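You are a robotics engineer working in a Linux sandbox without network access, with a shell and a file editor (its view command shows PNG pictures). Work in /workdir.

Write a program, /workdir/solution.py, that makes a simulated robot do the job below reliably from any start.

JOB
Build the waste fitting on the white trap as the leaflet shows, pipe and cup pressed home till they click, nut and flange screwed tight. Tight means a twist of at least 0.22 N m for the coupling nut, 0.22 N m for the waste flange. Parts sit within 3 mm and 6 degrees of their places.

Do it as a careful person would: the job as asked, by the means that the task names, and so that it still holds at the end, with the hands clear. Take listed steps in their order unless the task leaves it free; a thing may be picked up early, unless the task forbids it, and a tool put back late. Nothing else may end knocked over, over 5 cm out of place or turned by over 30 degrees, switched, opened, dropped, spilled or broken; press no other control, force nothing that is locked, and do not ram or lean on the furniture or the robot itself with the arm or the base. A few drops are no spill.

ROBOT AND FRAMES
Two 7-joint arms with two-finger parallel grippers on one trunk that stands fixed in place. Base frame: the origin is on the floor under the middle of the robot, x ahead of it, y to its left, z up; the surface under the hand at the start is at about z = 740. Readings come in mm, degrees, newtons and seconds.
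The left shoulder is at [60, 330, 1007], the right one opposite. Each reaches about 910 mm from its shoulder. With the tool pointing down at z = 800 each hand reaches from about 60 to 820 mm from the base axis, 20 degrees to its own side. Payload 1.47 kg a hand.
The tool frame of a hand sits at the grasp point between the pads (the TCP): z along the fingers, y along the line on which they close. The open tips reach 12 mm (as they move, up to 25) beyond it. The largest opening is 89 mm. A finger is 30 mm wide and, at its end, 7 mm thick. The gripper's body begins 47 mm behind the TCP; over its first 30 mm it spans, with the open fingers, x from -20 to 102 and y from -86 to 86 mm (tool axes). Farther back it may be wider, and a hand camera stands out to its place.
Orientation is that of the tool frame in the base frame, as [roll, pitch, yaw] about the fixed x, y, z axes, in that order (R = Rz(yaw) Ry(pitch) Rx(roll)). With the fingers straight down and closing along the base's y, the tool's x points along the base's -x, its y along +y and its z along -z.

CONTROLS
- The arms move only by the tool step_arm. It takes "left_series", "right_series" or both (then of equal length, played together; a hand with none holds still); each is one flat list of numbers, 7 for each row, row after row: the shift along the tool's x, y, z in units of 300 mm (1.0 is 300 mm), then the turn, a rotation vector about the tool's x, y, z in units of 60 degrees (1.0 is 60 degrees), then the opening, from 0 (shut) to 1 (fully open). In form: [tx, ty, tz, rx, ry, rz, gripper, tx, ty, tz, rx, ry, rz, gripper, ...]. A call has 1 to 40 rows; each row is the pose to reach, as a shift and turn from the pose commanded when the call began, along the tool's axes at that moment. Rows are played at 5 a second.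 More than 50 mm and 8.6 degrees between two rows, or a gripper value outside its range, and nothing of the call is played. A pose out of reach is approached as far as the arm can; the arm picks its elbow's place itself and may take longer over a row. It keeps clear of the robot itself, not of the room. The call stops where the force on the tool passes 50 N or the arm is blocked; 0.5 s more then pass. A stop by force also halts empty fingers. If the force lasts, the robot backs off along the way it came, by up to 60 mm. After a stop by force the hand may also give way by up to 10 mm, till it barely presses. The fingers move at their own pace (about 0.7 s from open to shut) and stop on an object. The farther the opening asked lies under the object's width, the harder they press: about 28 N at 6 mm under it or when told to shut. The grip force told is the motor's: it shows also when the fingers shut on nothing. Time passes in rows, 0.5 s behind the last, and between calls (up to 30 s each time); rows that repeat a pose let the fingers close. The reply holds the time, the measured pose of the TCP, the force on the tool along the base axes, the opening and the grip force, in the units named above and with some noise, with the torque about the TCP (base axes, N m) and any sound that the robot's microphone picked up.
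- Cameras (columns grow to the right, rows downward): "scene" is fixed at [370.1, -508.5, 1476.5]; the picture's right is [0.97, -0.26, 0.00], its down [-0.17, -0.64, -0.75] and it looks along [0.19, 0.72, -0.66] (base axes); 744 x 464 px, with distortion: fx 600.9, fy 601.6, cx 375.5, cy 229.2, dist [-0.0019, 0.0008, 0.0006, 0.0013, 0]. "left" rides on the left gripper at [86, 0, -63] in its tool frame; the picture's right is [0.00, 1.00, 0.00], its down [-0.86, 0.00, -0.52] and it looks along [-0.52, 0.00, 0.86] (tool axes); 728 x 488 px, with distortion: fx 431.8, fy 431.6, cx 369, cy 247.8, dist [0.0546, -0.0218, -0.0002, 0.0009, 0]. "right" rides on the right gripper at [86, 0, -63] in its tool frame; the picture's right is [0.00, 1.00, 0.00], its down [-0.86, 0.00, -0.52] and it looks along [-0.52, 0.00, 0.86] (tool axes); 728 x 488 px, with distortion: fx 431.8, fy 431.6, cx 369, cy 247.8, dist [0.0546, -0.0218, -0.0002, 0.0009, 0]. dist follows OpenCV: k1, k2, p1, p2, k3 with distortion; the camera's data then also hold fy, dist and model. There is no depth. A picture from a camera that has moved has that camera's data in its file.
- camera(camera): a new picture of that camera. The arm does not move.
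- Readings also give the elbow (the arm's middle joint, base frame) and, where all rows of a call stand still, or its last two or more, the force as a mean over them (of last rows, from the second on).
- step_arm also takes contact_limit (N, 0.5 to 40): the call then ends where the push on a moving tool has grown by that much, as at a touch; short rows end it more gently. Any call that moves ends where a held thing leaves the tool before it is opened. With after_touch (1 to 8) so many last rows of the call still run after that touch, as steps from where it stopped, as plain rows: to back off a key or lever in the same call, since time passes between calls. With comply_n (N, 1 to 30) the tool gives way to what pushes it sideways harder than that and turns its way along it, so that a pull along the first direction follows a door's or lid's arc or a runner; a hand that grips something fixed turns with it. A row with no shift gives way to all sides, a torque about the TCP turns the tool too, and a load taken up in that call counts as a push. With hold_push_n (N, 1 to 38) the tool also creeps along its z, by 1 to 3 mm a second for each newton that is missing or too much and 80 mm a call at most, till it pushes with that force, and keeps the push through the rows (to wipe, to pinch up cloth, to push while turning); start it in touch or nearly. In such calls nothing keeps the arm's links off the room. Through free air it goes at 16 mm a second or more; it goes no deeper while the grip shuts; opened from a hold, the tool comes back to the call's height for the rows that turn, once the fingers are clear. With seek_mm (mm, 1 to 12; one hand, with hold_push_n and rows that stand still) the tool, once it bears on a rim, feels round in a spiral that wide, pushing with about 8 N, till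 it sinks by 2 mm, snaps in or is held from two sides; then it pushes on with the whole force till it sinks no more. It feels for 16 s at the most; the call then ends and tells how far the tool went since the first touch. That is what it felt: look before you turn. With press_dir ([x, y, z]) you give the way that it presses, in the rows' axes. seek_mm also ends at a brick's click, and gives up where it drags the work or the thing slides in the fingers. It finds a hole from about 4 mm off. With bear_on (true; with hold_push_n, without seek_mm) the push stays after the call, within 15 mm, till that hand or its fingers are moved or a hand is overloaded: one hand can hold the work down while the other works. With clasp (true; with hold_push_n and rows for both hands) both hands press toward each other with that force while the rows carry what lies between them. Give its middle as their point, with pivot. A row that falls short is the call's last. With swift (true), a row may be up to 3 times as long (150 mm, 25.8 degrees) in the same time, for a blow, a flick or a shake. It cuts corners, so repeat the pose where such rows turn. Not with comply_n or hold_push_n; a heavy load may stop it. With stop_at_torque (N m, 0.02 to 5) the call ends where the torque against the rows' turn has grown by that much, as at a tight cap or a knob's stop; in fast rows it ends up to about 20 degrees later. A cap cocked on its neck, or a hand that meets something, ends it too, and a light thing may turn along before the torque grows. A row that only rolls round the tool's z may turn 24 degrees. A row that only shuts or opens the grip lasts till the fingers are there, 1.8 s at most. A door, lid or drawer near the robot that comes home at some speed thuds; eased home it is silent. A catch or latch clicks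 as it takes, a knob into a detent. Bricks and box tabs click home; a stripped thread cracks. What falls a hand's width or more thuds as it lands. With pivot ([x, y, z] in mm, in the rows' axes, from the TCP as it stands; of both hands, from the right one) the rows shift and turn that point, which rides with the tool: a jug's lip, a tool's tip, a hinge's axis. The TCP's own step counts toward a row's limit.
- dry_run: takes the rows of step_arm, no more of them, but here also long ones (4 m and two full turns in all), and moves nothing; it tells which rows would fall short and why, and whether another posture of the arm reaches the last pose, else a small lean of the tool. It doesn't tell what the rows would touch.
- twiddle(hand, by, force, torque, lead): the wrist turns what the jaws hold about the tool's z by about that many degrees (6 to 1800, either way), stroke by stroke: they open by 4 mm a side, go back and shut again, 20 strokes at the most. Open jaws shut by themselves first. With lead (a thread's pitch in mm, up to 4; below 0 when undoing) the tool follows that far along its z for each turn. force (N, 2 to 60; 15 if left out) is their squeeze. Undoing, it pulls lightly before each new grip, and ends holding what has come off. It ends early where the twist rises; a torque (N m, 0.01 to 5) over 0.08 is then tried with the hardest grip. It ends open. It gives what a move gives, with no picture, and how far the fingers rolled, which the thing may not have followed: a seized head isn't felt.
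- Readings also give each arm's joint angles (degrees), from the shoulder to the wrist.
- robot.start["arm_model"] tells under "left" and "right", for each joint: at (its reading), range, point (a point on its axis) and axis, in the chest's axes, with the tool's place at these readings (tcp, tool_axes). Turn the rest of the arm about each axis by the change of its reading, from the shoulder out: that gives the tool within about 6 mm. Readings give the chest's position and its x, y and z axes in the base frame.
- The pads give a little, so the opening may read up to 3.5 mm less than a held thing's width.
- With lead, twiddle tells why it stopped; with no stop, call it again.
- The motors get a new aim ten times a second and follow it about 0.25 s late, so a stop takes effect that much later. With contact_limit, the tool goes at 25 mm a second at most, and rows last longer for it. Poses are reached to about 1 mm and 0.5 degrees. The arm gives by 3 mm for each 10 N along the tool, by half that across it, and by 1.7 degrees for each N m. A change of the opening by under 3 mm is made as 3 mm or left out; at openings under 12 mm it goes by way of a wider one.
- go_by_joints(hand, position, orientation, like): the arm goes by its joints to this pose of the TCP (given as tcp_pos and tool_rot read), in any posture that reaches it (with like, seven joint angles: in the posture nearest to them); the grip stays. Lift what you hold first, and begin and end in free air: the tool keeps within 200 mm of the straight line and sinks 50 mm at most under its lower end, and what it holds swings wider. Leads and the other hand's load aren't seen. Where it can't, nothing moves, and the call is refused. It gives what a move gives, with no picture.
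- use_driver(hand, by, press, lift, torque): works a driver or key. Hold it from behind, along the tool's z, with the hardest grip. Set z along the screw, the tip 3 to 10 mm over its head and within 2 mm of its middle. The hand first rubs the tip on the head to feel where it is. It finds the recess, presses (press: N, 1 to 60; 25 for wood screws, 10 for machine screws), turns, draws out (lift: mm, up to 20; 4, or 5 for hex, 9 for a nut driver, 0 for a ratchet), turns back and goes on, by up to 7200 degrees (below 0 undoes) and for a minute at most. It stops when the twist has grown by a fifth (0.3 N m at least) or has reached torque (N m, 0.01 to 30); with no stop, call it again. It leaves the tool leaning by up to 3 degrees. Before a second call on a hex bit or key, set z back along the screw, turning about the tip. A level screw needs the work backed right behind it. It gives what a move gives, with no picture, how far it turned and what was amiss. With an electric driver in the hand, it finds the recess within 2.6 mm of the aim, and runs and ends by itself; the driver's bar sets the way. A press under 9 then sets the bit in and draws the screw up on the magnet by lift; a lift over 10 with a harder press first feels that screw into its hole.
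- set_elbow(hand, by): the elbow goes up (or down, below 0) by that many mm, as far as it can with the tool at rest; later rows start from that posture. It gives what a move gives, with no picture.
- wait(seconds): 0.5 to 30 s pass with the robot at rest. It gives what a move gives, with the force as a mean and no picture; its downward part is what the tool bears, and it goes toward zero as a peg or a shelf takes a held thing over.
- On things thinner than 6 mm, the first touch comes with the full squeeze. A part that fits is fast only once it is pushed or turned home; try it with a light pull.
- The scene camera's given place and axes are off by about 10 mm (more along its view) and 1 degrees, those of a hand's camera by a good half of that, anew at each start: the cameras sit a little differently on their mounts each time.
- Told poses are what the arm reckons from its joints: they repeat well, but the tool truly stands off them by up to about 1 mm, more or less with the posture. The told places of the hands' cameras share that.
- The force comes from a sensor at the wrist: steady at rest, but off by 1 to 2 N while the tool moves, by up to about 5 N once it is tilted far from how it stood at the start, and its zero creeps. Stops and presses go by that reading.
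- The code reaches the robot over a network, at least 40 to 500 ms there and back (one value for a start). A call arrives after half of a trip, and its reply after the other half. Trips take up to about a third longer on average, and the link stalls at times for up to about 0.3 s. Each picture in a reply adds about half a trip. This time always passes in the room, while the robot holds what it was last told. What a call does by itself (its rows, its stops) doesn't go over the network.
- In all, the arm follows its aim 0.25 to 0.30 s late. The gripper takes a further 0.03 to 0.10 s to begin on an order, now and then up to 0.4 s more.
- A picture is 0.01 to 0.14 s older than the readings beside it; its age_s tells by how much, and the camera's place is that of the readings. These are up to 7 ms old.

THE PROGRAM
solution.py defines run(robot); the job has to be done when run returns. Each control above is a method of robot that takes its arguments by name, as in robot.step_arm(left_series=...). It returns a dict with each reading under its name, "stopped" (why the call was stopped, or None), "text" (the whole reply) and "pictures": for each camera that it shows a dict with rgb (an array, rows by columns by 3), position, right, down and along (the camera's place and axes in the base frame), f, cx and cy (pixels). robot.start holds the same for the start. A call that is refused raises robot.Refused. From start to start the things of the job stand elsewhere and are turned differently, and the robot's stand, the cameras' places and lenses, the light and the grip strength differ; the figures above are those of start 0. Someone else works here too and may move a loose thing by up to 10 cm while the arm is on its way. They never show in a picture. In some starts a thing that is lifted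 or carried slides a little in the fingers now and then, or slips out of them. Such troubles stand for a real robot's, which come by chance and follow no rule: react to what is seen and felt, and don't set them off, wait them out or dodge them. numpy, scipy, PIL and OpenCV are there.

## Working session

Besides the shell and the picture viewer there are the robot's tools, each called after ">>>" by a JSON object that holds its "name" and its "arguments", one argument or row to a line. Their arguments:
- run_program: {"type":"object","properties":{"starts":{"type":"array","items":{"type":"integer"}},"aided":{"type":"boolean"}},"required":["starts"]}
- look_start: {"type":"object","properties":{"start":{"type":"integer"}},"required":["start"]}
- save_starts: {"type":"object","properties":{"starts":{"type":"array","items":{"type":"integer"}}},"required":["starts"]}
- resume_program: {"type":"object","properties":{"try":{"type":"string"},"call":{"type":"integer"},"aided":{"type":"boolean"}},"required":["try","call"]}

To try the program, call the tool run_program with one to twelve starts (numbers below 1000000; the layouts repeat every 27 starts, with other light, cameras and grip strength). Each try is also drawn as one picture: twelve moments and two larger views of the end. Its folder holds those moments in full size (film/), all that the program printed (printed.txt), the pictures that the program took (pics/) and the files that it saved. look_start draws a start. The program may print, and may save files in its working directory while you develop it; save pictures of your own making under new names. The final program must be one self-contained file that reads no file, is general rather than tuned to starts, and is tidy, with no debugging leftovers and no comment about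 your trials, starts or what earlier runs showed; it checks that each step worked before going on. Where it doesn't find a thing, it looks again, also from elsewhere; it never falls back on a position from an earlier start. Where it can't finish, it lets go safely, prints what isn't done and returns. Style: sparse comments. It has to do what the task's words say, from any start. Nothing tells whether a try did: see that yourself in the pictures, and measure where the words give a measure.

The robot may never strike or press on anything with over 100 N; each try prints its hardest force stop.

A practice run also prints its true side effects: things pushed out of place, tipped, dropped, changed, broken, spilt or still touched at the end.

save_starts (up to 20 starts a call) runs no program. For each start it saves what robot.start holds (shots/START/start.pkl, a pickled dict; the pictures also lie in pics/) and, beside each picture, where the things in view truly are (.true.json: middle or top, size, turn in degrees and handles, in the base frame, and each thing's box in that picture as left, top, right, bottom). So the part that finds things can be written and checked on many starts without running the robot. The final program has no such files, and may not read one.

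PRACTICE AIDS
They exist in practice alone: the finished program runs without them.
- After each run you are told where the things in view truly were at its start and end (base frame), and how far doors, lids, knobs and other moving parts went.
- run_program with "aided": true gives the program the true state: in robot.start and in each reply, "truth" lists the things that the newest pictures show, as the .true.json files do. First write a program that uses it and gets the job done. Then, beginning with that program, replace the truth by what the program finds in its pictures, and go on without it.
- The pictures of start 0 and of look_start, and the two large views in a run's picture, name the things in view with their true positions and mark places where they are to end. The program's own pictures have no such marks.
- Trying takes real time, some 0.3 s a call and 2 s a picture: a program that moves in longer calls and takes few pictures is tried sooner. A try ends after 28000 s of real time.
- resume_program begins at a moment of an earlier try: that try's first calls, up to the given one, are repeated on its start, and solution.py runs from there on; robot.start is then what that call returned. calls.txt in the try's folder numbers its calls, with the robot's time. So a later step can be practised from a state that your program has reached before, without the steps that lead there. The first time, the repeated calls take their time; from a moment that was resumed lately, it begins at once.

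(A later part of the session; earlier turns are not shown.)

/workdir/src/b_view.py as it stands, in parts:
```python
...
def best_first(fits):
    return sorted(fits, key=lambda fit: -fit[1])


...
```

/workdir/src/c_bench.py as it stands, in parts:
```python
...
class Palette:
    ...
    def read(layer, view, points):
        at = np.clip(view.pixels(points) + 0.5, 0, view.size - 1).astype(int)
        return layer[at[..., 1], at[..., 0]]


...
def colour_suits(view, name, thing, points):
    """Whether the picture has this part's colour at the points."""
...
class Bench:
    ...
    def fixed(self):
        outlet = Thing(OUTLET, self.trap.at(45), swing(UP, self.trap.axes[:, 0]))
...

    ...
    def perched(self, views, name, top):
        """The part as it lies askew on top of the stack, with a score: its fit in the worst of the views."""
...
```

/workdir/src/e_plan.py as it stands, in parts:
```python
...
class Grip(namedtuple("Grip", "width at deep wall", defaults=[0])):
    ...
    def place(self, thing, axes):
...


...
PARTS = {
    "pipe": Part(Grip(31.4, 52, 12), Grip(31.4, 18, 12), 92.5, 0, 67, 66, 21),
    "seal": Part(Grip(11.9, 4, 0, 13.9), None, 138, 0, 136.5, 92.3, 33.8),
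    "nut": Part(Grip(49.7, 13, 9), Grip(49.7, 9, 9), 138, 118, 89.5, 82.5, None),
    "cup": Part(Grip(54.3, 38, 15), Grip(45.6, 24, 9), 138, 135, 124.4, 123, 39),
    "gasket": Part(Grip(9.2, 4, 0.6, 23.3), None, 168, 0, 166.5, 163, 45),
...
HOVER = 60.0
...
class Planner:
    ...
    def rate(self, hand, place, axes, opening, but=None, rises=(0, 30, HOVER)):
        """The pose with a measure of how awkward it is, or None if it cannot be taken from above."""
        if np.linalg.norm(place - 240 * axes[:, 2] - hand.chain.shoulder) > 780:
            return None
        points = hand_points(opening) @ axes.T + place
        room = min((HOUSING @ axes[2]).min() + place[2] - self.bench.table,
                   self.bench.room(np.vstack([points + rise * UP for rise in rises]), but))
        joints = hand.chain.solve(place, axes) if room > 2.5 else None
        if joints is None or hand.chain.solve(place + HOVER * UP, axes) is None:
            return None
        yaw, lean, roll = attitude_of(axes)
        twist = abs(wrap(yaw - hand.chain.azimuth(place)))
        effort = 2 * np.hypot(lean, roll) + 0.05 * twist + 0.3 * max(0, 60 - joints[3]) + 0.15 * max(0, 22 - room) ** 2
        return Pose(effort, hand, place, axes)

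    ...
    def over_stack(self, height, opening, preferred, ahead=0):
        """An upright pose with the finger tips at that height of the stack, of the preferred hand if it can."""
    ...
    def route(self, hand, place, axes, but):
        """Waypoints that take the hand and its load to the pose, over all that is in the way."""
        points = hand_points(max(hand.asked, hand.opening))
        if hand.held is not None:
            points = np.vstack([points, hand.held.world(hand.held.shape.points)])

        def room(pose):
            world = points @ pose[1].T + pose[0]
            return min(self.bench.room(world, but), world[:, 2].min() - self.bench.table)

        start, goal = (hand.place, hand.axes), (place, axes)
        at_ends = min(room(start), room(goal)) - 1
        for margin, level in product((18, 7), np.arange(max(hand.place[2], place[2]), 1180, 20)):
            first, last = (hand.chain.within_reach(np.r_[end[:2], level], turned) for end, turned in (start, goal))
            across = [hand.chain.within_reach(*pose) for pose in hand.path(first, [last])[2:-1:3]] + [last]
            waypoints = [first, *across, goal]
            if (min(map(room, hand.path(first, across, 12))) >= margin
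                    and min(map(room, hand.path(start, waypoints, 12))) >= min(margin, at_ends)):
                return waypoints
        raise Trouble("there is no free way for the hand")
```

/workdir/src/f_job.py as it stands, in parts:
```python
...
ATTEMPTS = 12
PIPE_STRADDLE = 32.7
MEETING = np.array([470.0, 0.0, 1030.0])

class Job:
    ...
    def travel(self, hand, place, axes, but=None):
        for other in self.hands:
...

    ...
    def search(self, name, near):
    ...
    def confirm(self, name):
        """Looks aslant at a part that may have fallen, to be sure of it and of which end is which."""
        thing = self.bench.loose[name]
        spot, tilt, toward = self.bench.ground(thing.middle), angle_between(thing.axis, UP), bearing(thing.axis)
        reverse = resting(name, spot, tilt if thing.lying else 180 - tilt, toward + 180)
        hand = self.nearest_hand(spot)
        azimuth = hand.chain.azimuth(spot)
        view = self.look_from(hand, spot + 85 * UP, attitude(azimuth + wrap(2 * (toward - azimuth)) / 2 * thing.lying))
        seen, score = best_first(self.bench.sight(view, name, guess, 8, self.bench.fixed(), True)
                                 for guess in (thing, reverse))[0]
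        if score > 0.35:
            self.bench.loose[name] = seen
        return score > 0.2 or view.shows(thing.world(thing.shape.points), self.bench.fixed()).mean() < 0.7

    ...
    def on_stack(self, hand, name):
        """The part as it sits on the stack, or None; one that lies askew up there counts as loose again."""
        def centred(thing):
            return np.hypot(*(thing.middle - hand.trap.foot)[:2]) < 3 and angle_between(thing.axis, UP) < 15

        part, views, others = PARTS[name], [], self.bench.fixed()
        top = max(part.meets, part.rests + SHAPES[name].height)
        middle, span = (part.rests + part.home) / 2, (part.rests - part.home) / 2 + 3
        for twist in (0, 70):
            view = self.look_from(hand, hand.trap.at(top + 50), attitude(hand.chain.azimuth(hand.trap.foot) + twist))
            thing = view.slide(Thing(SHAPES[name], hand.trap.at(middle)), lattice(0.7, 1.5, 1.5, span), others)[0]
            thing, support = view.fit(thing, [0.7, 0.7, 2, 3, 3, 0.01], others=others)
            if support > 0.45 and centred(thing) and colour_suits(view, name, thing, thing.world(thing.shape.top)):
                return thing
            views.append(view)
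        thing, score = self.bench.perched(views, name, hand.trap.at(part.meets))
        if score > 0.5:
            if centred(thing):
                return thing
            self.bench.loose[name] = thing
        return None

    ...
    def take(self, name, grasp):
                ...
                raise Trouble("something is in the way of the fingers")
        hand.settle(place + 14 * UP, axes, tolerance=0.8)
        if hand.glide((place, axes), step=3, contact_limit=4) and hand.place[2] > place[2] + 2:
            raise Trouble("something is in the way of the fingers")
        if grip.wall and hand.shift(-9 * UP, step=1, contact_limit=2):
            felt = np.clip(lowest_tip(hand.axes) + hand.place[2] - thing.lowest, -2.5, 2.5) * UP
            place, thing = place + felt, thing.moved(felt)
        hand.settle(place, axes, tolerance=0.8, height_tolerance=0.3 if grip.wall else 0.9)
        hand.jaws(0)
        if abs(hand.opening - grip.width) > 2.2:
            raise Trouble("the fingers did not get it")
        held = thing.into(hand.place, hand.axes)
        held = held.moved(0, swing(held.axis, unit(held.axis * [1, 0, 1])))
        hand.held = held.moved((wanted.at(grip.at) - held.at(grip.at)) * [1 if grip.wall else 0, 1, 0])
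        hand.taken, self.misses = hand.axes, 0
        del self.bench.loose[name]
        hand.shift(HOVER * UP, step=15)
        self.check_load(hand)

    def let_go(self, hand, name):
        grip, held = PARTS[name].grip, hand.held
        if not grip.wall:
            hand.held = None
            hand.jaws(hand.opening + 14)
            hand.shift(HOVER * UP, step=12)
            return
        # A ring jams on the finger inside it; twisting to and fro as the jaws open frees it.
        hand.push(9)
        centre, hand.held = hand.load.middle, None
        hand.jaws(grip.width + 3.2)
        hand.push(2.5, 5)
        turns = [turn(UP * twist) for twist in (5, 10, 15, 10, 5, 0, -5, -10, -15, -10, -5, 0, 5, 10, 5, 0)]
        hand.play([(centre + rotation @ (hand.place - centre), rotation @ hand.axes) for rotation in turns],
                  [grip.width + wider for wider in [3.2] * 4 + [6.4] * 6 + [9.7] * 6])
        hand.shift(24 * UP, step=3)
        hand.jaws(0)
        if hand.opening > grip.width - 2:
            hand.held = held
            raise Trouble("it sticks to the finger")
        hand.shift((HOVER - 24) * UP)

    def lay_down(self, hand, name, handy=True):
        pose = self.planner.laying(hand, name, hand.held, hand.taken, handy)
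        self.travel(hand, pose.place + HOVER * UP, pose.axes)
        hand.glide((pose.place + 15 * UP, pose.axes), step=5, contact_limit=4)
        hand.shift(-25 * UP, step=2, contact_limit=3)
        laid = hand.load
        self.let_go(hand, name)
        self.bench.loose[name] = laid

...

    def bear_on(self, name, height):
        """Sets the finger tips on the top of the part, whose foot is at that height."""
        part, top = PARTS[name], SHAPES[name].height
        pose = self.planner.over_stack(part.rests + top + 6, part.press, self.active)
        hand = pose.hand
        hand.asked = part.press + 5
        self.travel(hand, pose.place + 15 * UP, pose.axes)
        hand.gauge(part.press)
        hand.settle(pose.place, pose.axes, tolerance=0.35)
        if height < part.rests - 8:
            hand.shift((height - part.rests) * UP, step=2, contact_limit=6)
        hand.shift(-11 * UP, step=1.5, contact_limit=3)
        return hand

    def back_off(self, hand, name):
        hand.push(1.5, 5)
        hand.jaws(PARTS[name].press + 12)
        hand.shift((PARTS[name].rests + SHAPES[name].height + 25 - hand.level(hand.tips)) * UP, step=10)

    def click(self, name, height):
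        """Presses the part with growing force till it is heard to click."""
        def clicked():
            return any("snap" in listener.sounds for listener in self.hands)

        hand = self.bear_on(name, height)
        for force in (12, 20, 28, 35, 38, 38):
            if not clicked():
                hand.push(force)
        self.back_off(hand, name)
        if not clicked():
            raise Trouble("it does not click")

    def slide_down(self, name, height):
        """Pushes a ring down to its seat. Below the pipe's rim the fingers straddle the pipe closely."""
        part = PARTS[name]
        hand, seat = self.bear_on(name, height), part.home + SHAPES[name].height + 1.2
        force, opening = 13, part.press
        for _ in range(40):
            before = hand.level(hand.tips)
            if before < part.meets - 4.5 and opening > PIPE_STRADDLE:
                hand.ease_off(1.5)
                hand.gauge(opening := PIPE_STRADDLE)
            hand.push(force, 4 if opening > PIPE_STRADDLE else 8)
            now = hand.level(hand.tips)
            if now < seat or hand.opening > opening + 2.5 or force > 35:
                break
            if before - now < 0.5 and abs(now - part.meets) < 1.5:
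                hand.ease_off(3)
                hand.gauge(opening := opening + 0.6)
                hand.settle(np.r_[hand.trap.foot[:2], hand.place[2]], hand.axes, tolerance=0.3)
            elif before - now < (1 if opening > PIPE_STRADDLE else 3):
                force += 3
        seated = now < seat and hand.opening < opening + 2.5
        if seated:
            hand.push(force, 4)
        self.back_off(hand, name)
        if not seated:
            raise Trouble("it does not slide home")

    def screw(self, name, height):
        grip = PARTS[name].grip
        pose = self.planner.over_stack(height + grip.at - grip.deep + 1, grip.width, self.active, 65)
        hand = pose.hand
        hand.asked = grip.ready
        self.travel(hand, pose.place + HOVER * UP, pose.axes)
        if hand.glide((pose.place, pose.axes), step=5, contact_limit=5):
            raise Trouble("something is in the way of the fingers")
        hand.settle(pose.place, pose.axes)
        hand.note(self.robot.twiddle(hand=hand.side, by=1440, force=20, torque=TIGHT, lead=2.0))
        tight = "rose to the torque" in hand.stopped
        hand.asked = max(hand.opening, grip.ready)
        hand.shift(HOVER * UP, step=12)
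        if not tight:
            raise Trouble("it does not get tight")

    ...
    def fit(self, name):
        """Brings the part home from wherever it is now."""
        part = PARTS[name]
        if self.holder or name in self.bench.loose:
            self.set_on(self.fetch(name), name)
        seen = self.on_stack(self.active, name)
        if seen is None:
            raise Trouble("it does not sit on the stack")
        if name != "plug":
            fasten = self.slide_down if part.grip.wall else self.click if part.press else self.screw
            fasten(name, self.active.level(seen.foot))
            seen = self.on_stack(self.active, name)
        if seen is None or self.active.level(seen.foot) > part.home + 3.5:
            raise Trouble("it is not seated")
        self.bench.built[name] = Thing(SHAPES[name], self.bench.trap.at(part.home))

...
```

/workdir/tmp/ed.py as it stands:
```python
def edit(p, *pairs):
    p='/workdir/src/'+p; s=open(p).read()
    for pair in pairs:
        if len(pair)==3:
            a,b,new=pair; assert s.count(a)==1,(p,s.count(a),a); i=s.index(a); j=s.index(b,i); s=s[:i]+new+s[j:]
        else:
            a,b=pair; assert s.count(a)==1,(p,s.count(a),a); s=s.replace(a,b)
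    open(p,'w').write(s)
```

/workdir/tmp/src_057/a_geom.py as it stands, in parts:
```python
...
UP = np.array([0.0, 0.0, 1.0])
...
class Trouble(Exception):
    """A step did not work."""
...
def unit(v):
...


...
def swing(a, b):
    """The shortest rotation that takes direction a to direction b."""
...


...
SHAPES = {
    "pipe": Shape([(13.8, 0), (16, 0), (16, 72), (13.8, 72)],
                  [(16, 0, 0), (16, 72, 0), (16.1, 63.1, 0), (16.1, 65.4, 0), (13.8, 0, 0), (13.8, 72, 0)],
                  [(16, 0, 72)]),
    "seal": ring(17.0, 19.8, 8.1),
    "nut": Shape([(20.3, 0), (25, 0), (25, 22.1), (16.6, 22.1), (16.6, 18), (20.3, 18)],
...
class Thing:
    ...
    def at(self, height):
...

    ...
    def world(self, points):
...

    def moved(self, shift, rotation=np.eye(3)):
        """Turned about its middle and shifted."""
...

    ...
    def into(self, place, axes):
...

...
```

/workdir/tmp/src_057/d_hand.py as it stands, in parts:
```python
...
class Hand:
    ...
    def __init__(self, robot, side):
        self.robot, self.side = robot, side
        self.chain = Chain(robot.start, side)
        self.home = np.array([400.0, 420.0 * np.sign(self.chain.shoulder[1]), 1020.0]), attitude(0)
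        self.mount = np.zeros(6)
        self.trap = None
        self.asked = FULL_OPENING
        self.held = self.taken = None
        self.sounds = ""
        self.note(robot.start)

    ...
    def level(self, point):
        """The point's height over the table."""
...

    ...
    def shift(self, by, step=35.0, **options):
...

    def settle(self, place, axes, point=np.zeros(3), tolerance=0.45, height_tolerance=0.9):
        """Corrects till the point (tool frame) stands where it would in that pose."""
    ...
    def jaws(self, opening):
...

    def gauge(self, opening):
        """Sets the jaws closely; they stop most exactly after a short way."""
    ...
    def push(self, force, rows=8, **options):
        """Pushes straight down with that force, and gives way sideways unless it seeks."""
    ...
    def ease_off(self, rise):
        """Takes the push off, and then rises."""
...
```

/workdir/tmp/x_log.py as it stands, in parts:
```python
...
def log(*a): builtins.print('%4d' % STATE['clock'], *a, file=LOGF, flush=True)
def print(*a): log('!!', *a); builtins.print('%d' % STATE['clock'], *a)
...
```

```bash
cd /workdir && tail -5 runs/060_start99/log.txt | cut -c1-140; python - <<'E'
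import glob,re,collections
S=collections.defaultdict(list)
for f in glob.glob('/workdir/runs/05[579]*/log.txt')+glob.glob('/workdir/runs/060*/log.txt'):
    for l in open(f):
        if l[5:7]=='==': name=l[8:].strip()
        m=re.search(r'stack (None|\[.*?\]) ([\d.]+)',l)
        if m: S[name,m[1]!='None'].append(float(m[2]))
for k in sorted(S): v=sorted(S[k]); print(k,len(v),v[:7] if k[1] else v[-5:], v[len(v)//2])
E
```

```text
1368   repose [ 30.  45.   3.  43.  -2. 100.  -1.]
1371   stack [  1.5  -1.1 155.9] 0.49 err [  4.4  -0.5 -14.7] tilt 1/33
1371 == plug
1372   stack [  1.2  -1.3 156.6] 0.5 err [  4.5  -0.6 -14. ] tilt 2/33
1376 !! the waste fitting is built
('cup', False) 5 [0.14, 0.17, 0.18, 0.26, 0.38] 0.18
('cup', True) 52 [0.72, 0.72, 0.73, 0.78, 0.78, 0.8, 0.8] 0.84
('flange', False) 6 [0.29, 0.29, 0.29, 0.33, 0.43] 0.29
('flange', True) 50 [0.8, 0.83, 0.84, 0.84, 0.84, 0.84, 0.84] 0.86
('gasket', False) 6 [0.26, 0.33, 0.33, 0.38, 0.41] 0.33
('gasket', True) 52 [0.73, 0.74, 0.77, 0.78, 0.79, 0.79, 0.79] 0.86
('nut', False) 7 [0.3, 0.3, 0.31, 0.41, 0.44] 0.3
('nut', True) 56 [0.67, 0.68, 0.69, 0.69, 0.69, 0.7, 0.71] 0.76
('pipe', False) 5 [0.16, 0.24, 0.27, 0.32, 0.47] 0.27
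('pipe', True) 60 [0.66, 0.66, 0.66, 0.67, 0.67, 0.67, 0.67] 0.69
('plug', False) 16 [0.44, 0.46, 0.51, 0.52, 0.53] 0.3
('plug', True) 27 [0.47, 0.49, 0.5, 0.71, 0.71, 0.73, 0.74] 0.81
('seal', False) 6 [0.0, 0.25, 0.39, 0.39, 0.58] 0.39
('seal', True) 60 [0.48, 0.49, 0.6, 0.61, 0.66, 0.71, 0.72] 0.84
```

```bash
cd /workdir/tmp && python - <<'E'
from ed import edit
edit('e_plan.py', ('92.3, 33.8)','92.3, 28)'))
edit('d_hand.py', ('self.held = self.taken = None','self.held = self.last_held = self.taken = None'))
edit('f_job.py', ('''PIPE_STRADDLE = 32.7
''',''),
('''        part, views, others = PARTS[name], [], self.bench.fixed()
''','''        part, views, doubtful, others = PARTS[name], [], [], self.bench.fixed()
'''),
('''            if support > 0.45 and centred(thing) and colour''','''        return None

    # ------------------------------------------------------------ handling''','''            if centred(thing) and colour_suits(view, name, thing, thing.world(thing.shape.top)):
                if support > 0.62:
                    return thing
                if name != "plug":  # fastening puts the other parts to the test
                    doubtful.append((thing, support))
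            views.append(view)
        thing, score = best_first([*doubtful, self.bench.perched(views, name, hand.trap.at(part.meets))])[0]
        if score > 0.45:
            if centred(thing):
                return thing
            self.bench.loose[name] = thing
'''),
('return score > 0.2 or view.shows','return score > 0 or view.shows'),
('''        hand.jaws(0)
        if abs(hand.opening - grip.width) > 2.2:
            raise Trouble("the fingers did not get it")
        held = thing.into''','''        del self.bench.loose[name]''','''        hand.jaws(0)
        held = thing.into(hand.place, hand.axes)
        held = held.moved(0, swing(held.axis, unit(held.axis * [1, 0, 1])))
        hand.last_held = held.moved((wanted.at(grip.at) - held.at(grip.at)) * [1 if grip.wall else 0, 1, 0])
        hand.taken = hand.axes
        if abs(hand.opening - grip.width) > 2.2:
            raise Trouble("the fingers did not get it")
        hand.held, self.misses = hand.last_held, 0
'''),
('''        grip, held = PARTS[name].grip, hand.held
''','''        grip = PARTS[name].grip
'''),
('''        hand.shift(24 * UP, step=3)
        hand.jaws(0)
''','''    def lay_down''','''        hand.shift(24 * UP, step=3)
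        if self.clings(hand):
            raise Trouble("it sticks to the finger")
        hand.shift((HOVER - 24) * UP)

    @staticmethod
    def clings(hand):
        """Shuts the jaws in the air to find out whether a ring is still on a finger."""
        hand.jaws(0)
        if hand.opening > 5:
            hand.held = hand.last_held
        return hand.held is not None

'''),
('    def bear_on(self, name, height):','    def back_off','''    def bear_on(self, name):
        """Sets the finger tips on the top of the part."""
        part = PARTS[name]
        pose = self.planner.over_stack(part.rests + SHAPES[name].height + 6, part.press, self.active)
        hand = pose.hand
        hand.asked = part.press + 5
        self.travel(hand, pose.place + 15 * UP, pose.axes)
        hand.gauge(part.press)
        hand.settle(pose.place, pose.axes, tolerance=0.35)
        hand.shift(-11 * UP, step=1.5, contact_limit=3)
        return hand

'''),
('''        hand.jaws(PARTS[name].press + 12)
''','''        hand.jaws(max(hand.opening, PARTS[name].press) + 12)
'''),
('    def click(self, name, height):','    def click(self, name):'),
('hand = self.bear_on(name, height)','hand = self.bear_on(name)'),
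('    def slide_down(self, name, height):','    def screw','''    def slide_down(self, name):
        """Pushes a ring to its seat: the seal first to the pipe's rim, then past it, then closely along the pipe."""
        part = PARTS[name]
        hand, seat, force = self.bear_on(name), part.home + SHAPES[name].height + 1.2, 13
        stages = [(part.press, seat)]
        if name == "seal":
            stages = [(part.press, part.meets + 2.5), (33.8, part.meets - 4.5), (32.7, seat)]
        for opening, goal in stages:
            if opening != part.press:
                hand.ease_off(1.5)
                hand.gauge(opening)
            for _ in range(25):
                before = hand.level(hand.tips)
                if before > part.meets - 1.5 and opening != part.press and abs(hand.force[2]) < 3:
                    hand.settle(np.r_[hand.trap.foot[:2], hand.place[2]], hand.axes, tolerance=0.3)
                hand.push(force, 8 if before - goal > 12 else 4)
                now = hand.level(hand.tips)
                if now < goal or hand.opening > opening + 2.5 or force > 35:
                    break
                if before - now < (3 if before - goal > 12 else 1):
                    force += 3
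                if before - now < 0.5 and abs(now - part.meets) < 1.5 and force > 16:
                    hand.ease_off(3)
                    hand.gauge(opening := opening + 0.4)
            moved_on = now < goal and hand.opening < opening + 2.5
            if not moved_on:
                break
        if moved_on:
            hand.push(force, 4)
        self.back_off(hand, name)
        if not moved_on:
            raise Trouble("it does not slide home")

'''),
('''            fasten = self.slide_down if part.grip.wall else self.click if part.press else self.screw
            fasten(name, self.active.level(seen.foot))
''','''            if part.press is None:
                self.screw(name, self.active.level(seen.foot))
            elif part.grip.wall:
                self.slide_down(name)
            else:
                self.click(name)
'''),
('self.active.level(seen.foot) > part.home + 3.5:','not -4 < self.active.level(seen.foot) - part.home < 3.5:'),
('''        if hand.held is not None:
            if regrasp:
''','''        if hand.held is not None or PARTS[name].grip.wall and self.clings(hand):
            self.bench.loose.pop(name, None)
            if regrasp:
'''))
s=open('/workdir/src/f_job.py').read()
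print(s[s.index('    def let_go'):s.index('    def lay_down')])
E
```

```text
    def let_go(self, hand, name):
        grip = PARTS[name].grip
        if not grip.wall:
            hand.held = None
            hand.jaws(hand.opening + 14)
            hand.shift(HOVER * UP, step=12)
            return
        # A ring jams on the finger inside it; twisting to and fro as the jaws open frees it.
        hand.push(9)
        centre, hand.held = hand.load.middle, None
        hand.jaws(grip.width + 3.2)
        hand.push(2.5, 5)
        turns = [turn(UP * twist) for twist in (5, 10, 15, 10, 5, 0, -5, -10, -15, -10, -5, 0, 5, 10, 5, 0)]
        hand.play([(centre + rotation @ (hand.place - centre), rotation @ hand.axes) for rotation in turns],
                  [grip.width + wider for wider in [3.2] * 4 + [6.4] * 6 + [9.7] * 6])
        hand.shift(24 * UP, step=3)
        if self.clings(hand):
            raise Trouble("it sticks to the finger")
        hand.shift((HOVER - 24) * UP)

    @staticmethod
    def clings(hand):
        """Shuts the jaws in the air to find out whether a ring is still on a finger."""
        hand.jaws(0)
        if hand.opening > 5:
            hand.held = hand.last_held
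        return hand.held is not None
```

```bash
cd /workdir && ls && wc -l src/* && cat tmp/build.sh
```

```text
__pycache__
pics
runs
shots
solution.py
src
start0
tmp
  219 src/a_geom.py
  185 src/b_view.py
  269 src/c_bench.py
  210 src/d_hand.py
  180 src/e_plan.py
  517 src/f_job.py
 1580 total
#!/bin/bash
cd /workdir; cat src/[a-z]_*.py "$@" > solution.py; python3 -m py_compile solution.py
```

```bash
cd /workdir && cat src/f_job.py
```

```text
# ---------------------------------------------------------------- the job

TIGHT = 0.38
ATTEMPTS = 12
MEETING = np.array([470.0, 0.0, 1030.0])


class Job:
    def __init__(self, robot):
        self.robot = robot
        self.hands = [Hand(robot, side) for side in ("left", "right")]
        self.bench = Bench()
        self.planner = Planner(self.bench, self.hands)
        self.upset = set()
        self.misses = 0
        self.active = self.hands[0]

    # ------------------------------------------------------------ moving

    def travel(self, hand, place, axes, but=None):
        for other in self.hands:
            if other is not hand and not other.near(*other.home):
                self.move(other, *other.home)
        self.active = hand
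        self.move(hand, place, axes, but)

    def move(self, hand, place, axes, but=None):
        for attempt in range(4):
            if attempt > 1 or hand.twisted():
                high = np.r_[hand.place[:2], max(hand.place[2], self.clear_level(hand))], hand.axes
                hand.glide(hand.chain.within_reach(*high))
                hand.repose(hand.place, hand.axes)
            if attempt and np.linalg.norm(hand.place - place) < 20:
                hand.glide((place, axes))
            else:
                hand.glide(*self.planner.route(hand, place, axes, but))
            if hand.near(place, axes):
                return
        raise Trouble("the hand does not get to its place")

    def clear_level(self, hand):
        top = max(thing.at(thing.shape.height)[2] for thing in self.bench.fixed())
        return top + (90 if hand.held is None else 130)

    # ------------------------------------------------------------ looking

    def prepare(self):
        """Finds the trap, the leaflet and the parts, and calibrates both cameras on the trap."""
        for hand in self.hands:
            hand.repose(*hand.home)
        for offset in (0, 50, -40):
            views = self.sweep(offset, abs(offset))
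            if self.bench.find_trap(sum(views, [])) and self.bench.find_leaflet(sum(views, [])):
                break
        else:
            raise Trouble("the trap or the leaflet's stand is not to be seen")
        for hand, seen in zip(self.hands, views):
            self.calibrate(hand)
            for view in seen:
                view.remount(hand.mount)
        self.bench.trap = self.hands[0].trap.moved((self.hands[1].trap.foot - self.hands[0].trap.foot) / 2)
        self.bench.table = self.bench.trap.foot[2]
        self.bench.find_leaflet(sum(views, []))
        self.bench.update(sum(views, []))

    def sweep(self, aside=0, higher=0, outward=0):
        """Views of the whole table from each hand."""
        views = []
        for hand in self.hands:
            views.append([])
            side = np.sign(hand.home[0][1])
            for x, y, lean in ((450, 330, 22), (640, 330, 31), (640, 70, 31), (450, 70, 22)):
                place = np.array([x, (y + aside) * side, 1020.0 + higher])
                hand.glide(hand.chain.within_reach(place, attitude(0, lean, outward * side)))
                views[-1].append(hand.look())
            hand.glide(hand.home)
        return views

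    def calibrate(self, hand):
        trap, views = self.bench.trap, []
        for twist, lean, distance in ((-110, 0, 100), (0, 25, 130), (110, 0, 100), (55, 12, 140), (-55, 12, 140)):
            axes = attitude(hand.chain.azimuth(trap.foot) + twist, lean)
            views.append(self.look_from(hand, trap.at(60) - distance * axes[:, 2], axes))
            try:
                hand.mount, hand.trap = calibrate(views, trap)
                return
            except Trouble:
                continue
        raise Trouble("the camera cannot be calibrated on the trap")

    def look_from(self, hand, place, axes):
        """A view from that pose, or from as near to it as reach and room allow."""
        place, axes = hand.chain.within_reach(place, axes)
        while self.bench.room(hand_points(FULL_OPENING) @ axes.T + place) < 22:
            place, axes = hand.chain.within_reach(place + 15 * UP, axes)
        hand.asked = FULL_OPENING
        self.travel(hand, place, axes)
        return hand.look()

    def nearest_hand(self, point):
        return min(self.hands, key=lambda hand: np.linalg.norm(point - hand.chain.shoulder))

    def views_around(self, point, twists, distance):
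        hand, spot = self.nearest_hand(point), self.bench.ground(np.maximum(point, [380, -np.inf, 0]))
        attitudes = [attitude(hand.chain.azimuth(spot) + twist, 22) for twist in twists]
        return [self.look_from(hand, spot - distance * axes[:, 2], axes) for axes in attitudes]

    def ever_wider(self, near):
        """Sets of views: around the point first, and then over the whole table."""
        if near is not None:
            yield self.views_around(near, (0,), 220)
            yield self.views_around(near, (70, -70), 280)
        self.withdraw()
        for offsets in ((0, 0, 0), (60, 0, 25), (50, 50, 0)):
            yield sum(self.sweep(*offsets), [])

    def search(self, name, near):
        for views in self.ever_wider(near):
            self.bench.loose.pop(name, None)
            self.bench.update(views, self.upset)
            if name in self.bench.loose and (name not in self.upset or PARTS[name].grip.wall or self.confirm(name)):
                return
            self.upset.add(name)
        self.bench.loose.pop(name, None)
        raise Lost("it is not to be found")

    def confirm(self, name):
        """Looks aslant at a part that may have fallen, to be sure of it and of which end is which."""
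        thing = self.bench.loose[name]
        spot, tilt, toward = self.bench.ground(thing.middle), angle_between(thing.axis, UP), bearing(thing.axis)
        reverse = resting(name, spot, tilt if thing.lying else 180 - tilt, toward + 180)
        hand = self.nearest_hand(spot)
        azimuth = hand.chain.azimuth(spot)
        view = self.look_from(hand, spot + 85 * UP, attitude(azimuth + wrap(2 * (toward - azimuth)) / 2 * thing.lying))
        seen, score = best_first(self.bench.sight(view, name, guess, 8, self.bench.fixed(), True)
                                 for guess in (thing, reverse))[0]
        if score > 0.35:
            self.bench.loose[name] = seen
        return score > 0 or view.shows(thing.world(thing.shape.points), self.bench.fixed()).mean() < 0.7

    def check_load(self, hand):
        """Finds how the part sits in the fingers now."""
        view, others = hand.look(), self.bench.fixed()
        slack = [1, 0.5, 1, 0.7, 2, 0.3]
        thing, support = view.fit(hand.load, slack, hand.axes, others)
        tilts = [hand.load.moved(0, turn(hand.axes[:, 1] * tilt)) for tilt in range(-24, 25, 8)]
        shifts = lattice(1, 12, 12, basis=hand.axes[:, [0, 2]])
        slid = best_first(view.slide(tilted, shifts, others) for tilted in tilts)[0][0]
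        slid, slid_support = view.fit(slid, [3, 1, 3, 1.5, 6, 0.3], hand.axes, others)
        if slid_support > support + 0.08:
            thing, support = slid, slid_support
        if support < 0.3:
            raise Trouble("it does not show in the fingers")
        hand.held = thing.into(hand.place, hand.axes)

    def on_stack(self, hand, name):
        """The part as it sits on the stack, or None; one that lies askew up there counts as loose again."""
        def centred(thing):
            return np.hypot(*(thing.middle - hand.trap.foot)[:2]) < 3 and angle_between(thing.axis, UP) < 15

        part, views, doubtful, others = PARTS[name], [], [], self.bench.fixed()
        top = max(part.meets, part.rests + SHAPES[name].height)
        middle, span = (part.rests + part.home) / 2, (part.rests - part.home) / 2 + 3
        for twist in (0, 70):
            view = self.look_from(hand, hand.trap.at(top + 50), attitude(hand.chain.azimuth(hand.trap.foot) + twist))
            thing = view.slide(Thing(SHAPES[name], hand.trap.at(middle)), lattice(0.7, 1.5, 1.5, span), others)[0]
            thing, support = view.fit(thing, [0.7, 0.7, 2, 3, 3, 0.01], others=others)
            if centred(thing) and colour_suits(view, name, thing, thing.world(thing.shape.top)):
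                if support > 0.62:
                    return thing
                if name != "plug":  # fastening puts the other parts to the test
                    doubtful.append((thing, support))
            views.append(view)
        thing, score = best_first([*doubtful, self.bench.perched(views, name, hand.trap.at(part.meets))])[0]
        if score > 0.45:
            if centred(thing):
                return thing
            self.bench.loose[name] = thing
        return None

    # ------------------------------------------------------------ handling

    def take(self, name, grasp):
        hand, thing = grasp.hand, self.bench.loose[name]
        grip, wanted = grip_on(name, thing), thing.into(grasp.place, grasp.axes)
        hand.asked = grip.ready
        self.misses += 1
        self.travel(hand, grasp.place + HOVER * UP, grasp.axes)
        for rise in (HOVER, 20):
            seen, score = self.bench.sight(hand.look(), name, thing, 8, self.bench.fixed(), name in self.upset)
            if score < 0.35:
                raise Trouble("it is no longer where it was")
            spin = turn(UP * wrap(bearing(seen.axis) - bearing(thing.axis)) * thing.lying)
            thing = self.bench.loose[name] = thing.moved((seen.middle - thing.middle) * [1, 1, 0], spin)
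            axes = thing.axes @ wanted.axes.T
            place = thing.foot - axes @ wanted.foot
            if rise == HOVER and hand.glide((place + 20 * UP, axes), step=5, contact_limit=5):
                raise Trouble("something is in the way of the fingers")
        hand.settle(place + 14 * UP, axes, tolerance=0.8)
        if hand.glide((place, axes), step=3, contact_limit=4) and hand.place[2] > place[2] + 2:
            raise Trouble("something is in the way of the fingers")
        if grip.wall and hand.shift(-9 * UP, step=1, contact_limit=2):
            felt = np.clip(lowest_tip(hand.axes) + hand.place[2] - thing.lowest, -2.5, 2.5) * UP
            place, thing = place + felt, thing.moved(felt)
        hand.settle(place, axes, tolerance=0.8, height_tolerance=0.3 if grip.wall else 0.9)
        hand.jaws(0)
        held = thing.into(hand.place, hand.axes)
        held = held.moved(0, swing(held.axis, unit(held.axis * [1, 0, 1])))
        hand.last_held = held.moved((wanted.at(grip.at) - held.at(grip.at)) * [1 if grip.wall else 0, 1, 0])
        hand.taken = hand.axes
        if abs(hand.opening - grip.width) > 2.2:
            raise Trouble("the fingers did not get it")
        hand.held, self.misses = hand.last_held, 0
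        del self.bench.loose[name]
        hand.shift(HOVER * UP, step=15)
        self.check_load(hand)

    def let_go(self, hand, name):
        grip = PARTS[name].grip
        if not grip.wall:
            hand.held = None
            hand.jaws(hand.opening + 14)
            hand.shift(HOVER * UP, step=12)
            return
        # A ring jams on the finger inside it; twisting to and fro as the jaws open frees it.
        hand.push(9)
        centre, hand.held = hand.load.middle, None
        hand.jaws(grip.width + 3.2)
        hand.push(2.5, 5)
        turns = [turn(UP * twist) for twist in (5, 10, 15, 10, 5, 0, -5, -10, -15, -10, -5, 0, 5, 10, 5, 0)]
        hand.play([(centre + rotation @ (hand.place - centre), rotation @ hand.axes) for rotation in turns],
                  [grip.width + wider for wider in [3.2] * 4 + [6.4] * 6 + [9.7] * 6])
        hand.shift(24 * UP, step=3)
        if self.clings(hand):
            raise Trouble("it sticks to the finger")
        hand.shift((HOVER - 24) * UP)

    @staticmethod
    def clings(hand):
        """Shuts the jaws in the air to find out whether a ring is still on a finger."""
        hand.jaws(0)
        if hand.opening > 5:
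            hand.held = hand.last_held
        return hand.held is not None

    def lay_down(self, hand, name, handy=True):
        pose = self.planner.laying(hand, name, hand.held, hand.taken, handy)
        self.travel(hand, pose.place + HOVER * UP, pose.axes)
        hand.glide((pose.place + 15 * UP, pose.axes), step=5, contact_limit=4)
        hand.shift(-25 * UP, step=2, contact_limit=3)
        laid = hand.load
        self.let_go(hand, name)
        self.bench.loose[name] = laid

    def hand_over(self, giver, name):
        """Rights a part that is held upside down: the hands meet level, and the other one takes its top."""
        grip, side = PARTS[name].grip, np.sign(giver.home[0][1])
        taker = next(hand for hand in self.hands if hand is not giver)
        axes, offered = attitude(90 * side, 80), attitude(0, 0, -100 * side)
        offered = swing(offered @ giver.held.axis, -axes[:, 2]) @ offered
        self.travel(giver, MEETING - offered @ giver.held.middle, offered)
        self.check_load(giver)
        load, place = giver.load, grip.place(giver.load, axes)
        taker.asked = grip.ready
        self.move(taker, place - 90 * axes[:, 2], axes)
        taker.glide((place - 40 * axes[:, 2], axes), step=12)
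        if not taker.glide((place, axes), step=5, contact_limit=5):
            taker.settle(place, axes, tolerance=0.8)
            taker.jaws(0)
        taken, leaver = abs(taker.opening - grip.width) < 2.2, taker
        if taken:
            self.active, leaver, giver.held = taker, giver, None
            taker.held, taker.taken = load.into(taker.place, taker.axes), attitude(0)
        leaver.jaws(leaver.opening + 14)
        leaver.shift(-90 * leaver.axes[:, 2], step=12)
        if not taken:
            raise Trouble("the other hand did not get it")
        self.check_load(taker)

    def nudge(self, name):
        self.misses = 0
        pose, way = self.planner.nudging(name, self.bench.loose[name])
        hand = pose.hand
        hand.asked = 0
        self.travel(hand, pose.place + HOVER * UP, pose.axes)
        if not hand.glide((pose.place, pose.axes), step=4, contact_limit=4):
            hand.shift(NUDGE * way, step=4, contact_limit=5)
            hand.shift(-6 * way)
        hand.shift(HOVER * UP, step=12)
        self.upset.add(name)
        self.search(name, self.bench.loose[name].middle + NUDGE / 2 * way)

    def fetch(self, name):
        """Gets the part into a hand that can set it on the stack; pushes, turns or re-lays it if need be."""
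        for _ in range(8):
            hand = self.holder
            if hand is None:
                thing = self.bench.loose[name]
                grasp = self.planner.grasp_for_stack(name, thing) or self.planner.any_grasp(name, thing)
                if grasp and self.misses < 3:
                    self.take(name, grasp)
                else:
                    self.nudge(name)
            elif self.planner.settings(hand, name, hand.held):
                return hand
            elif hand.held.axis[2] > 0.8:
                self.hand_over(hand, name)
            else:
                self.lay_down(hand, name)
                self.search(name, self.bench.loose[name].middle)
        raise Trouble("it cannot be brought into a handy place")

    def aim(self, hand, height):
        """Holds the part upright over the stack with its foot at that height."""
        axes = swing(hand.load.axis, UP) @ hand.axes
        hand.settle(hand.trap.at(height) - axes @ hand.held.foot, axes, hand.held.foot)

    def set_on(self, hand, name):
        part = PARTS[name]
        axes = self.planner.settings(hand, name, hand.held)[0].axes
        self.travel(hand, hand.trap.at(part.meets + 25) - axes @ hand.held.foot, axes)

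        def between(low, high):
            return low <= hand.level(hand.load.foot) < high

        for attempt in range(3):
            self.check_load(hand)
            self.aim(hand, part.meets + 10)
            self.check_load(hand)
            self.aim(hand, part.meets + 4)
            hand.shift((part.rests - part.meets - 12) * UP, step=1.5, contact_limit=3)
            if between(part.rests + 2.5, np.inf):
                hand.push(6)
                hand.push(1.5, 3)
                self.check_load(hand)
            if between(max(part.enters, part.rests + 2.5), np.inf) and attempt:
                hand.push(8, seek_mm=4)
                hand.push(1.5, 3)
            # What has entered and binds is pushed on; lifting it would pull the stack apart.
            for force in (6, 12, 18, 24, 30, 36):
                if between(part.rests + 2.5, part.enters):
                    hand.push(force)
                    hand.push(1.5, 3)
            if between(0, max(part.enters, part.rests + 2.5)):
                return self.let_go(hand, name)
            hand.shift((hand.trap.at(part.meets + 20) - hand.load.foot) * UP, step=6)
        raise Trouble("it does not go on")

    def bear_on(self, name):
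        """Sets the finger tips on the top of the part."""
        part = PARTS[name]
        pose = self.planner.over_stack(part.rests + SHAPES[name].height + 6, part.press, self.active)
        hand = pose.hand
        hand.asked = part.press + 5
        self.travel(hand, pose.place + 15 * UP, pose.axes)
        hand.gauge(part.press)
        hand.settle(pose.place, pose.axes, tolerance=0.35)
        hand.shift(-11 * UP, step=1.5, contact_limit=3)
        return hand

    def back_off(self, hand, name):
        hand.push(1.5, 5)
        hand.jaws(max(hand.opening, PARTS[name].press) + 12)
        hand.shift((PARTS[name].rests + SHAPES[name].height + 25 - hand.level(hand.tips)) * UP, step=10)

    def click(self, name):
        """Presses the part with growing force till it is heard to click."""
        def clicked():
            return any("snap" in listener.sounds for listener in self.hands)

        hand = self.bear_on(name)
        for force in (12, 20, 28, 35, 38, 38):
            if not clicked():
                hand.push(force)
        self.back_off(hand, name)
        if not clicked():
            raise Trouble("it does not click")

    def slide_down(self, name):
        """Pushes a ring to its seat: the seal first to the pipe's rim, then past it, then closely along the pipe."""
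        part = PARTS[name]
        hand, seat, force = self.bear_on(name), part.home + SHAPES[name].height + 1.2, 13
        stages = [(part.press, seat)]
        if name == "seal":
            stages = [(part.press, part.meets + 2.5), (33.8, part.meets - 4.5), (32.7, seat)]
        for opening, goal in stages:
            if opening != part.press:
                hand.ease_off(1.5)
                hand.gauge(opening)
            for _ in range(25):
                before = hand.level(hand.tips)
                if before > part.meets - 1.5 and opening != part.press and abs(hand.force[2]) < 3:
                    hand.settle(np.r_[hand.trap.foot[:2], hand.place[2]], hand.axes, tolerance=0.3)
                hand.push(force, 8 if before - goal > 12 else 4)
                now = hand.level(hand.tips)
                if now < goal or hand.opening > opening + 2.5 or force > 35:
                    break
                if before - now < (3 if before - goal > 12 else 1):
                    force += 3
                if before - now < 0.5 and abs(now - part.meets) < 1.5 and force > 16:
                    hand.ease_off(3)
                    hand.gauge(opening := opening + 0.4)
            moved_on = now < goal and hand.opening < opening + 2.5
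            if not moved_on:
                break
        if moved_on:
            hand.push(force, 4)
        self.back_off(hand, name)
        if not moved_on:
            raise Trouble("it does not slide home")

    def screw(self, name, height):
        grip = PARTS[name].grip
        pose = self.planner.over_stack(height + grip.at - grip.deep + 1, grip.width, self.active, 65)
        hand = pose.hand
        hand.asked = grip.ready
        self.travel(hand, pose.place + HOVER * UP, pose.axes)
        if hand.glide((pose.place, pose.axes), step=5, contact_limit=5):
            raise Trouble("something is in the way of the fingers")
        hand.settle(pose.place, pose.axes)
        hand.note(self.robot.twiddle(hand=hand.side, by=1440, force=20, torque=TIGHT, lead=2.0))
        tight = "rose to the torque" in hand.stopped
        hand.asked = max(hand.opening, grip.ready)
        hand.shift(HOVER * UP, step=12)
        if not tight:
            raise Trouble("it does not get tight")

    # ------------------------------------------------------------ the steps

    @property
    def holder(self):
        return next((hand for hand in self.hands if hand.held is not None), None)

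    def fit(self, name):
        """Brings the part home from wherever it is now."""
        part = PARTS[name]
        if self.holder or name in self.bench.loose:
            self.set_on(self.fetch(name), name)
        seen = self.on_stack(self.active, name)
        if seen is None:
            raise Trouble("it does not sit on the stack")
        if name != "plug":
            if part.press is None:
                self.screw(name, self.active.level(seen.foot))
            elif part.grip.wall:
                self.slide_down(name)
            else:
                self.click(name)
            seen = self.on_stack(self.active, name)
        if seen is None or not -4 < self.active.level(seen.foot) - part.home < 3.5:
            raise Trouble("it is not seated")
        self.bench.built[name] = Thing(SHAPES[name], self.bench.trap.at(part.home))

    def recover(self, name, regrasp):
        """Lifts the hand clear and finds out where the part is."""
        hand = self.active
        spot = self.bench.loose[name].middle if name in self.bench.loose else hand.tips
        if hand.held is None and hand.asked == 0:
            hand.jaws(PARTS[name].grip.ready)
        if hand.place[2] < self.clear_level(hand):
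            hand.shift(HOVER / 2 * UP, step=8)
        if hand.held is not None or PARTS[name].grip.wall and self.clings(hand):
            self.bench.loose.pop(name, None)
            if regrasp:
                self.lay_down(hand, name)
                self.search(name, self.bench.loose[name].middle)
        elif name in self.bench.loose and hand.level(spot) < 60:
            self.search(name, spot)
        else:
            self.bench.loose.pop(name, None)
            if self.on_stack(hand, name) is None and name not in self.bench.loose:
                self.search(name, spot)

    def complete(self, name):
        """Fits the part, with new attempts after any trouble; tells whether it is home."""
        for hand in self.hands:
            hand.sounds = ""
        for attempt in range(ATTEMPTS):
            try:
                if attempt:
                    self.recover(name, attempt % 2 == 0)
                elif name not in self.bench.loose:
                    self.search(name, None)
                self.fit(name)
                return True
            except (Trouble, self.robot.Refused) as trouble:
                print(f"{name}: {trouble}")
                if isinstance(trouble, Lost):
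                    break
                if name not in self.bench.loose or self.active.level(self.bench.loose[name].middle) > 60:
                    self.upset.add(name)
        return False

    def withdraw(self):
        for hand in self.hands:
            hand.asked = FULL_OPENING
            if not hand.near(*hand.home):
                self.move(hand, *hand.home)


def run(robot):
    job = Job(robot)
    name = None
    try:
        job.prepare()
        for name in PARTS:
            if not job.complete(name):
                break
        if job.holder:
            job.lay_down(job.holder, name, handy=False)
        job.withdraw()
    except (Trouble, robot.Refused) as trouble:
        print(f"stopped: {trouble}")
    left = [name for name in PARTS if name not in job.bench.built]
    print("not fitted: " + ", ".join(left) if left else "the waste fitting is built")
```

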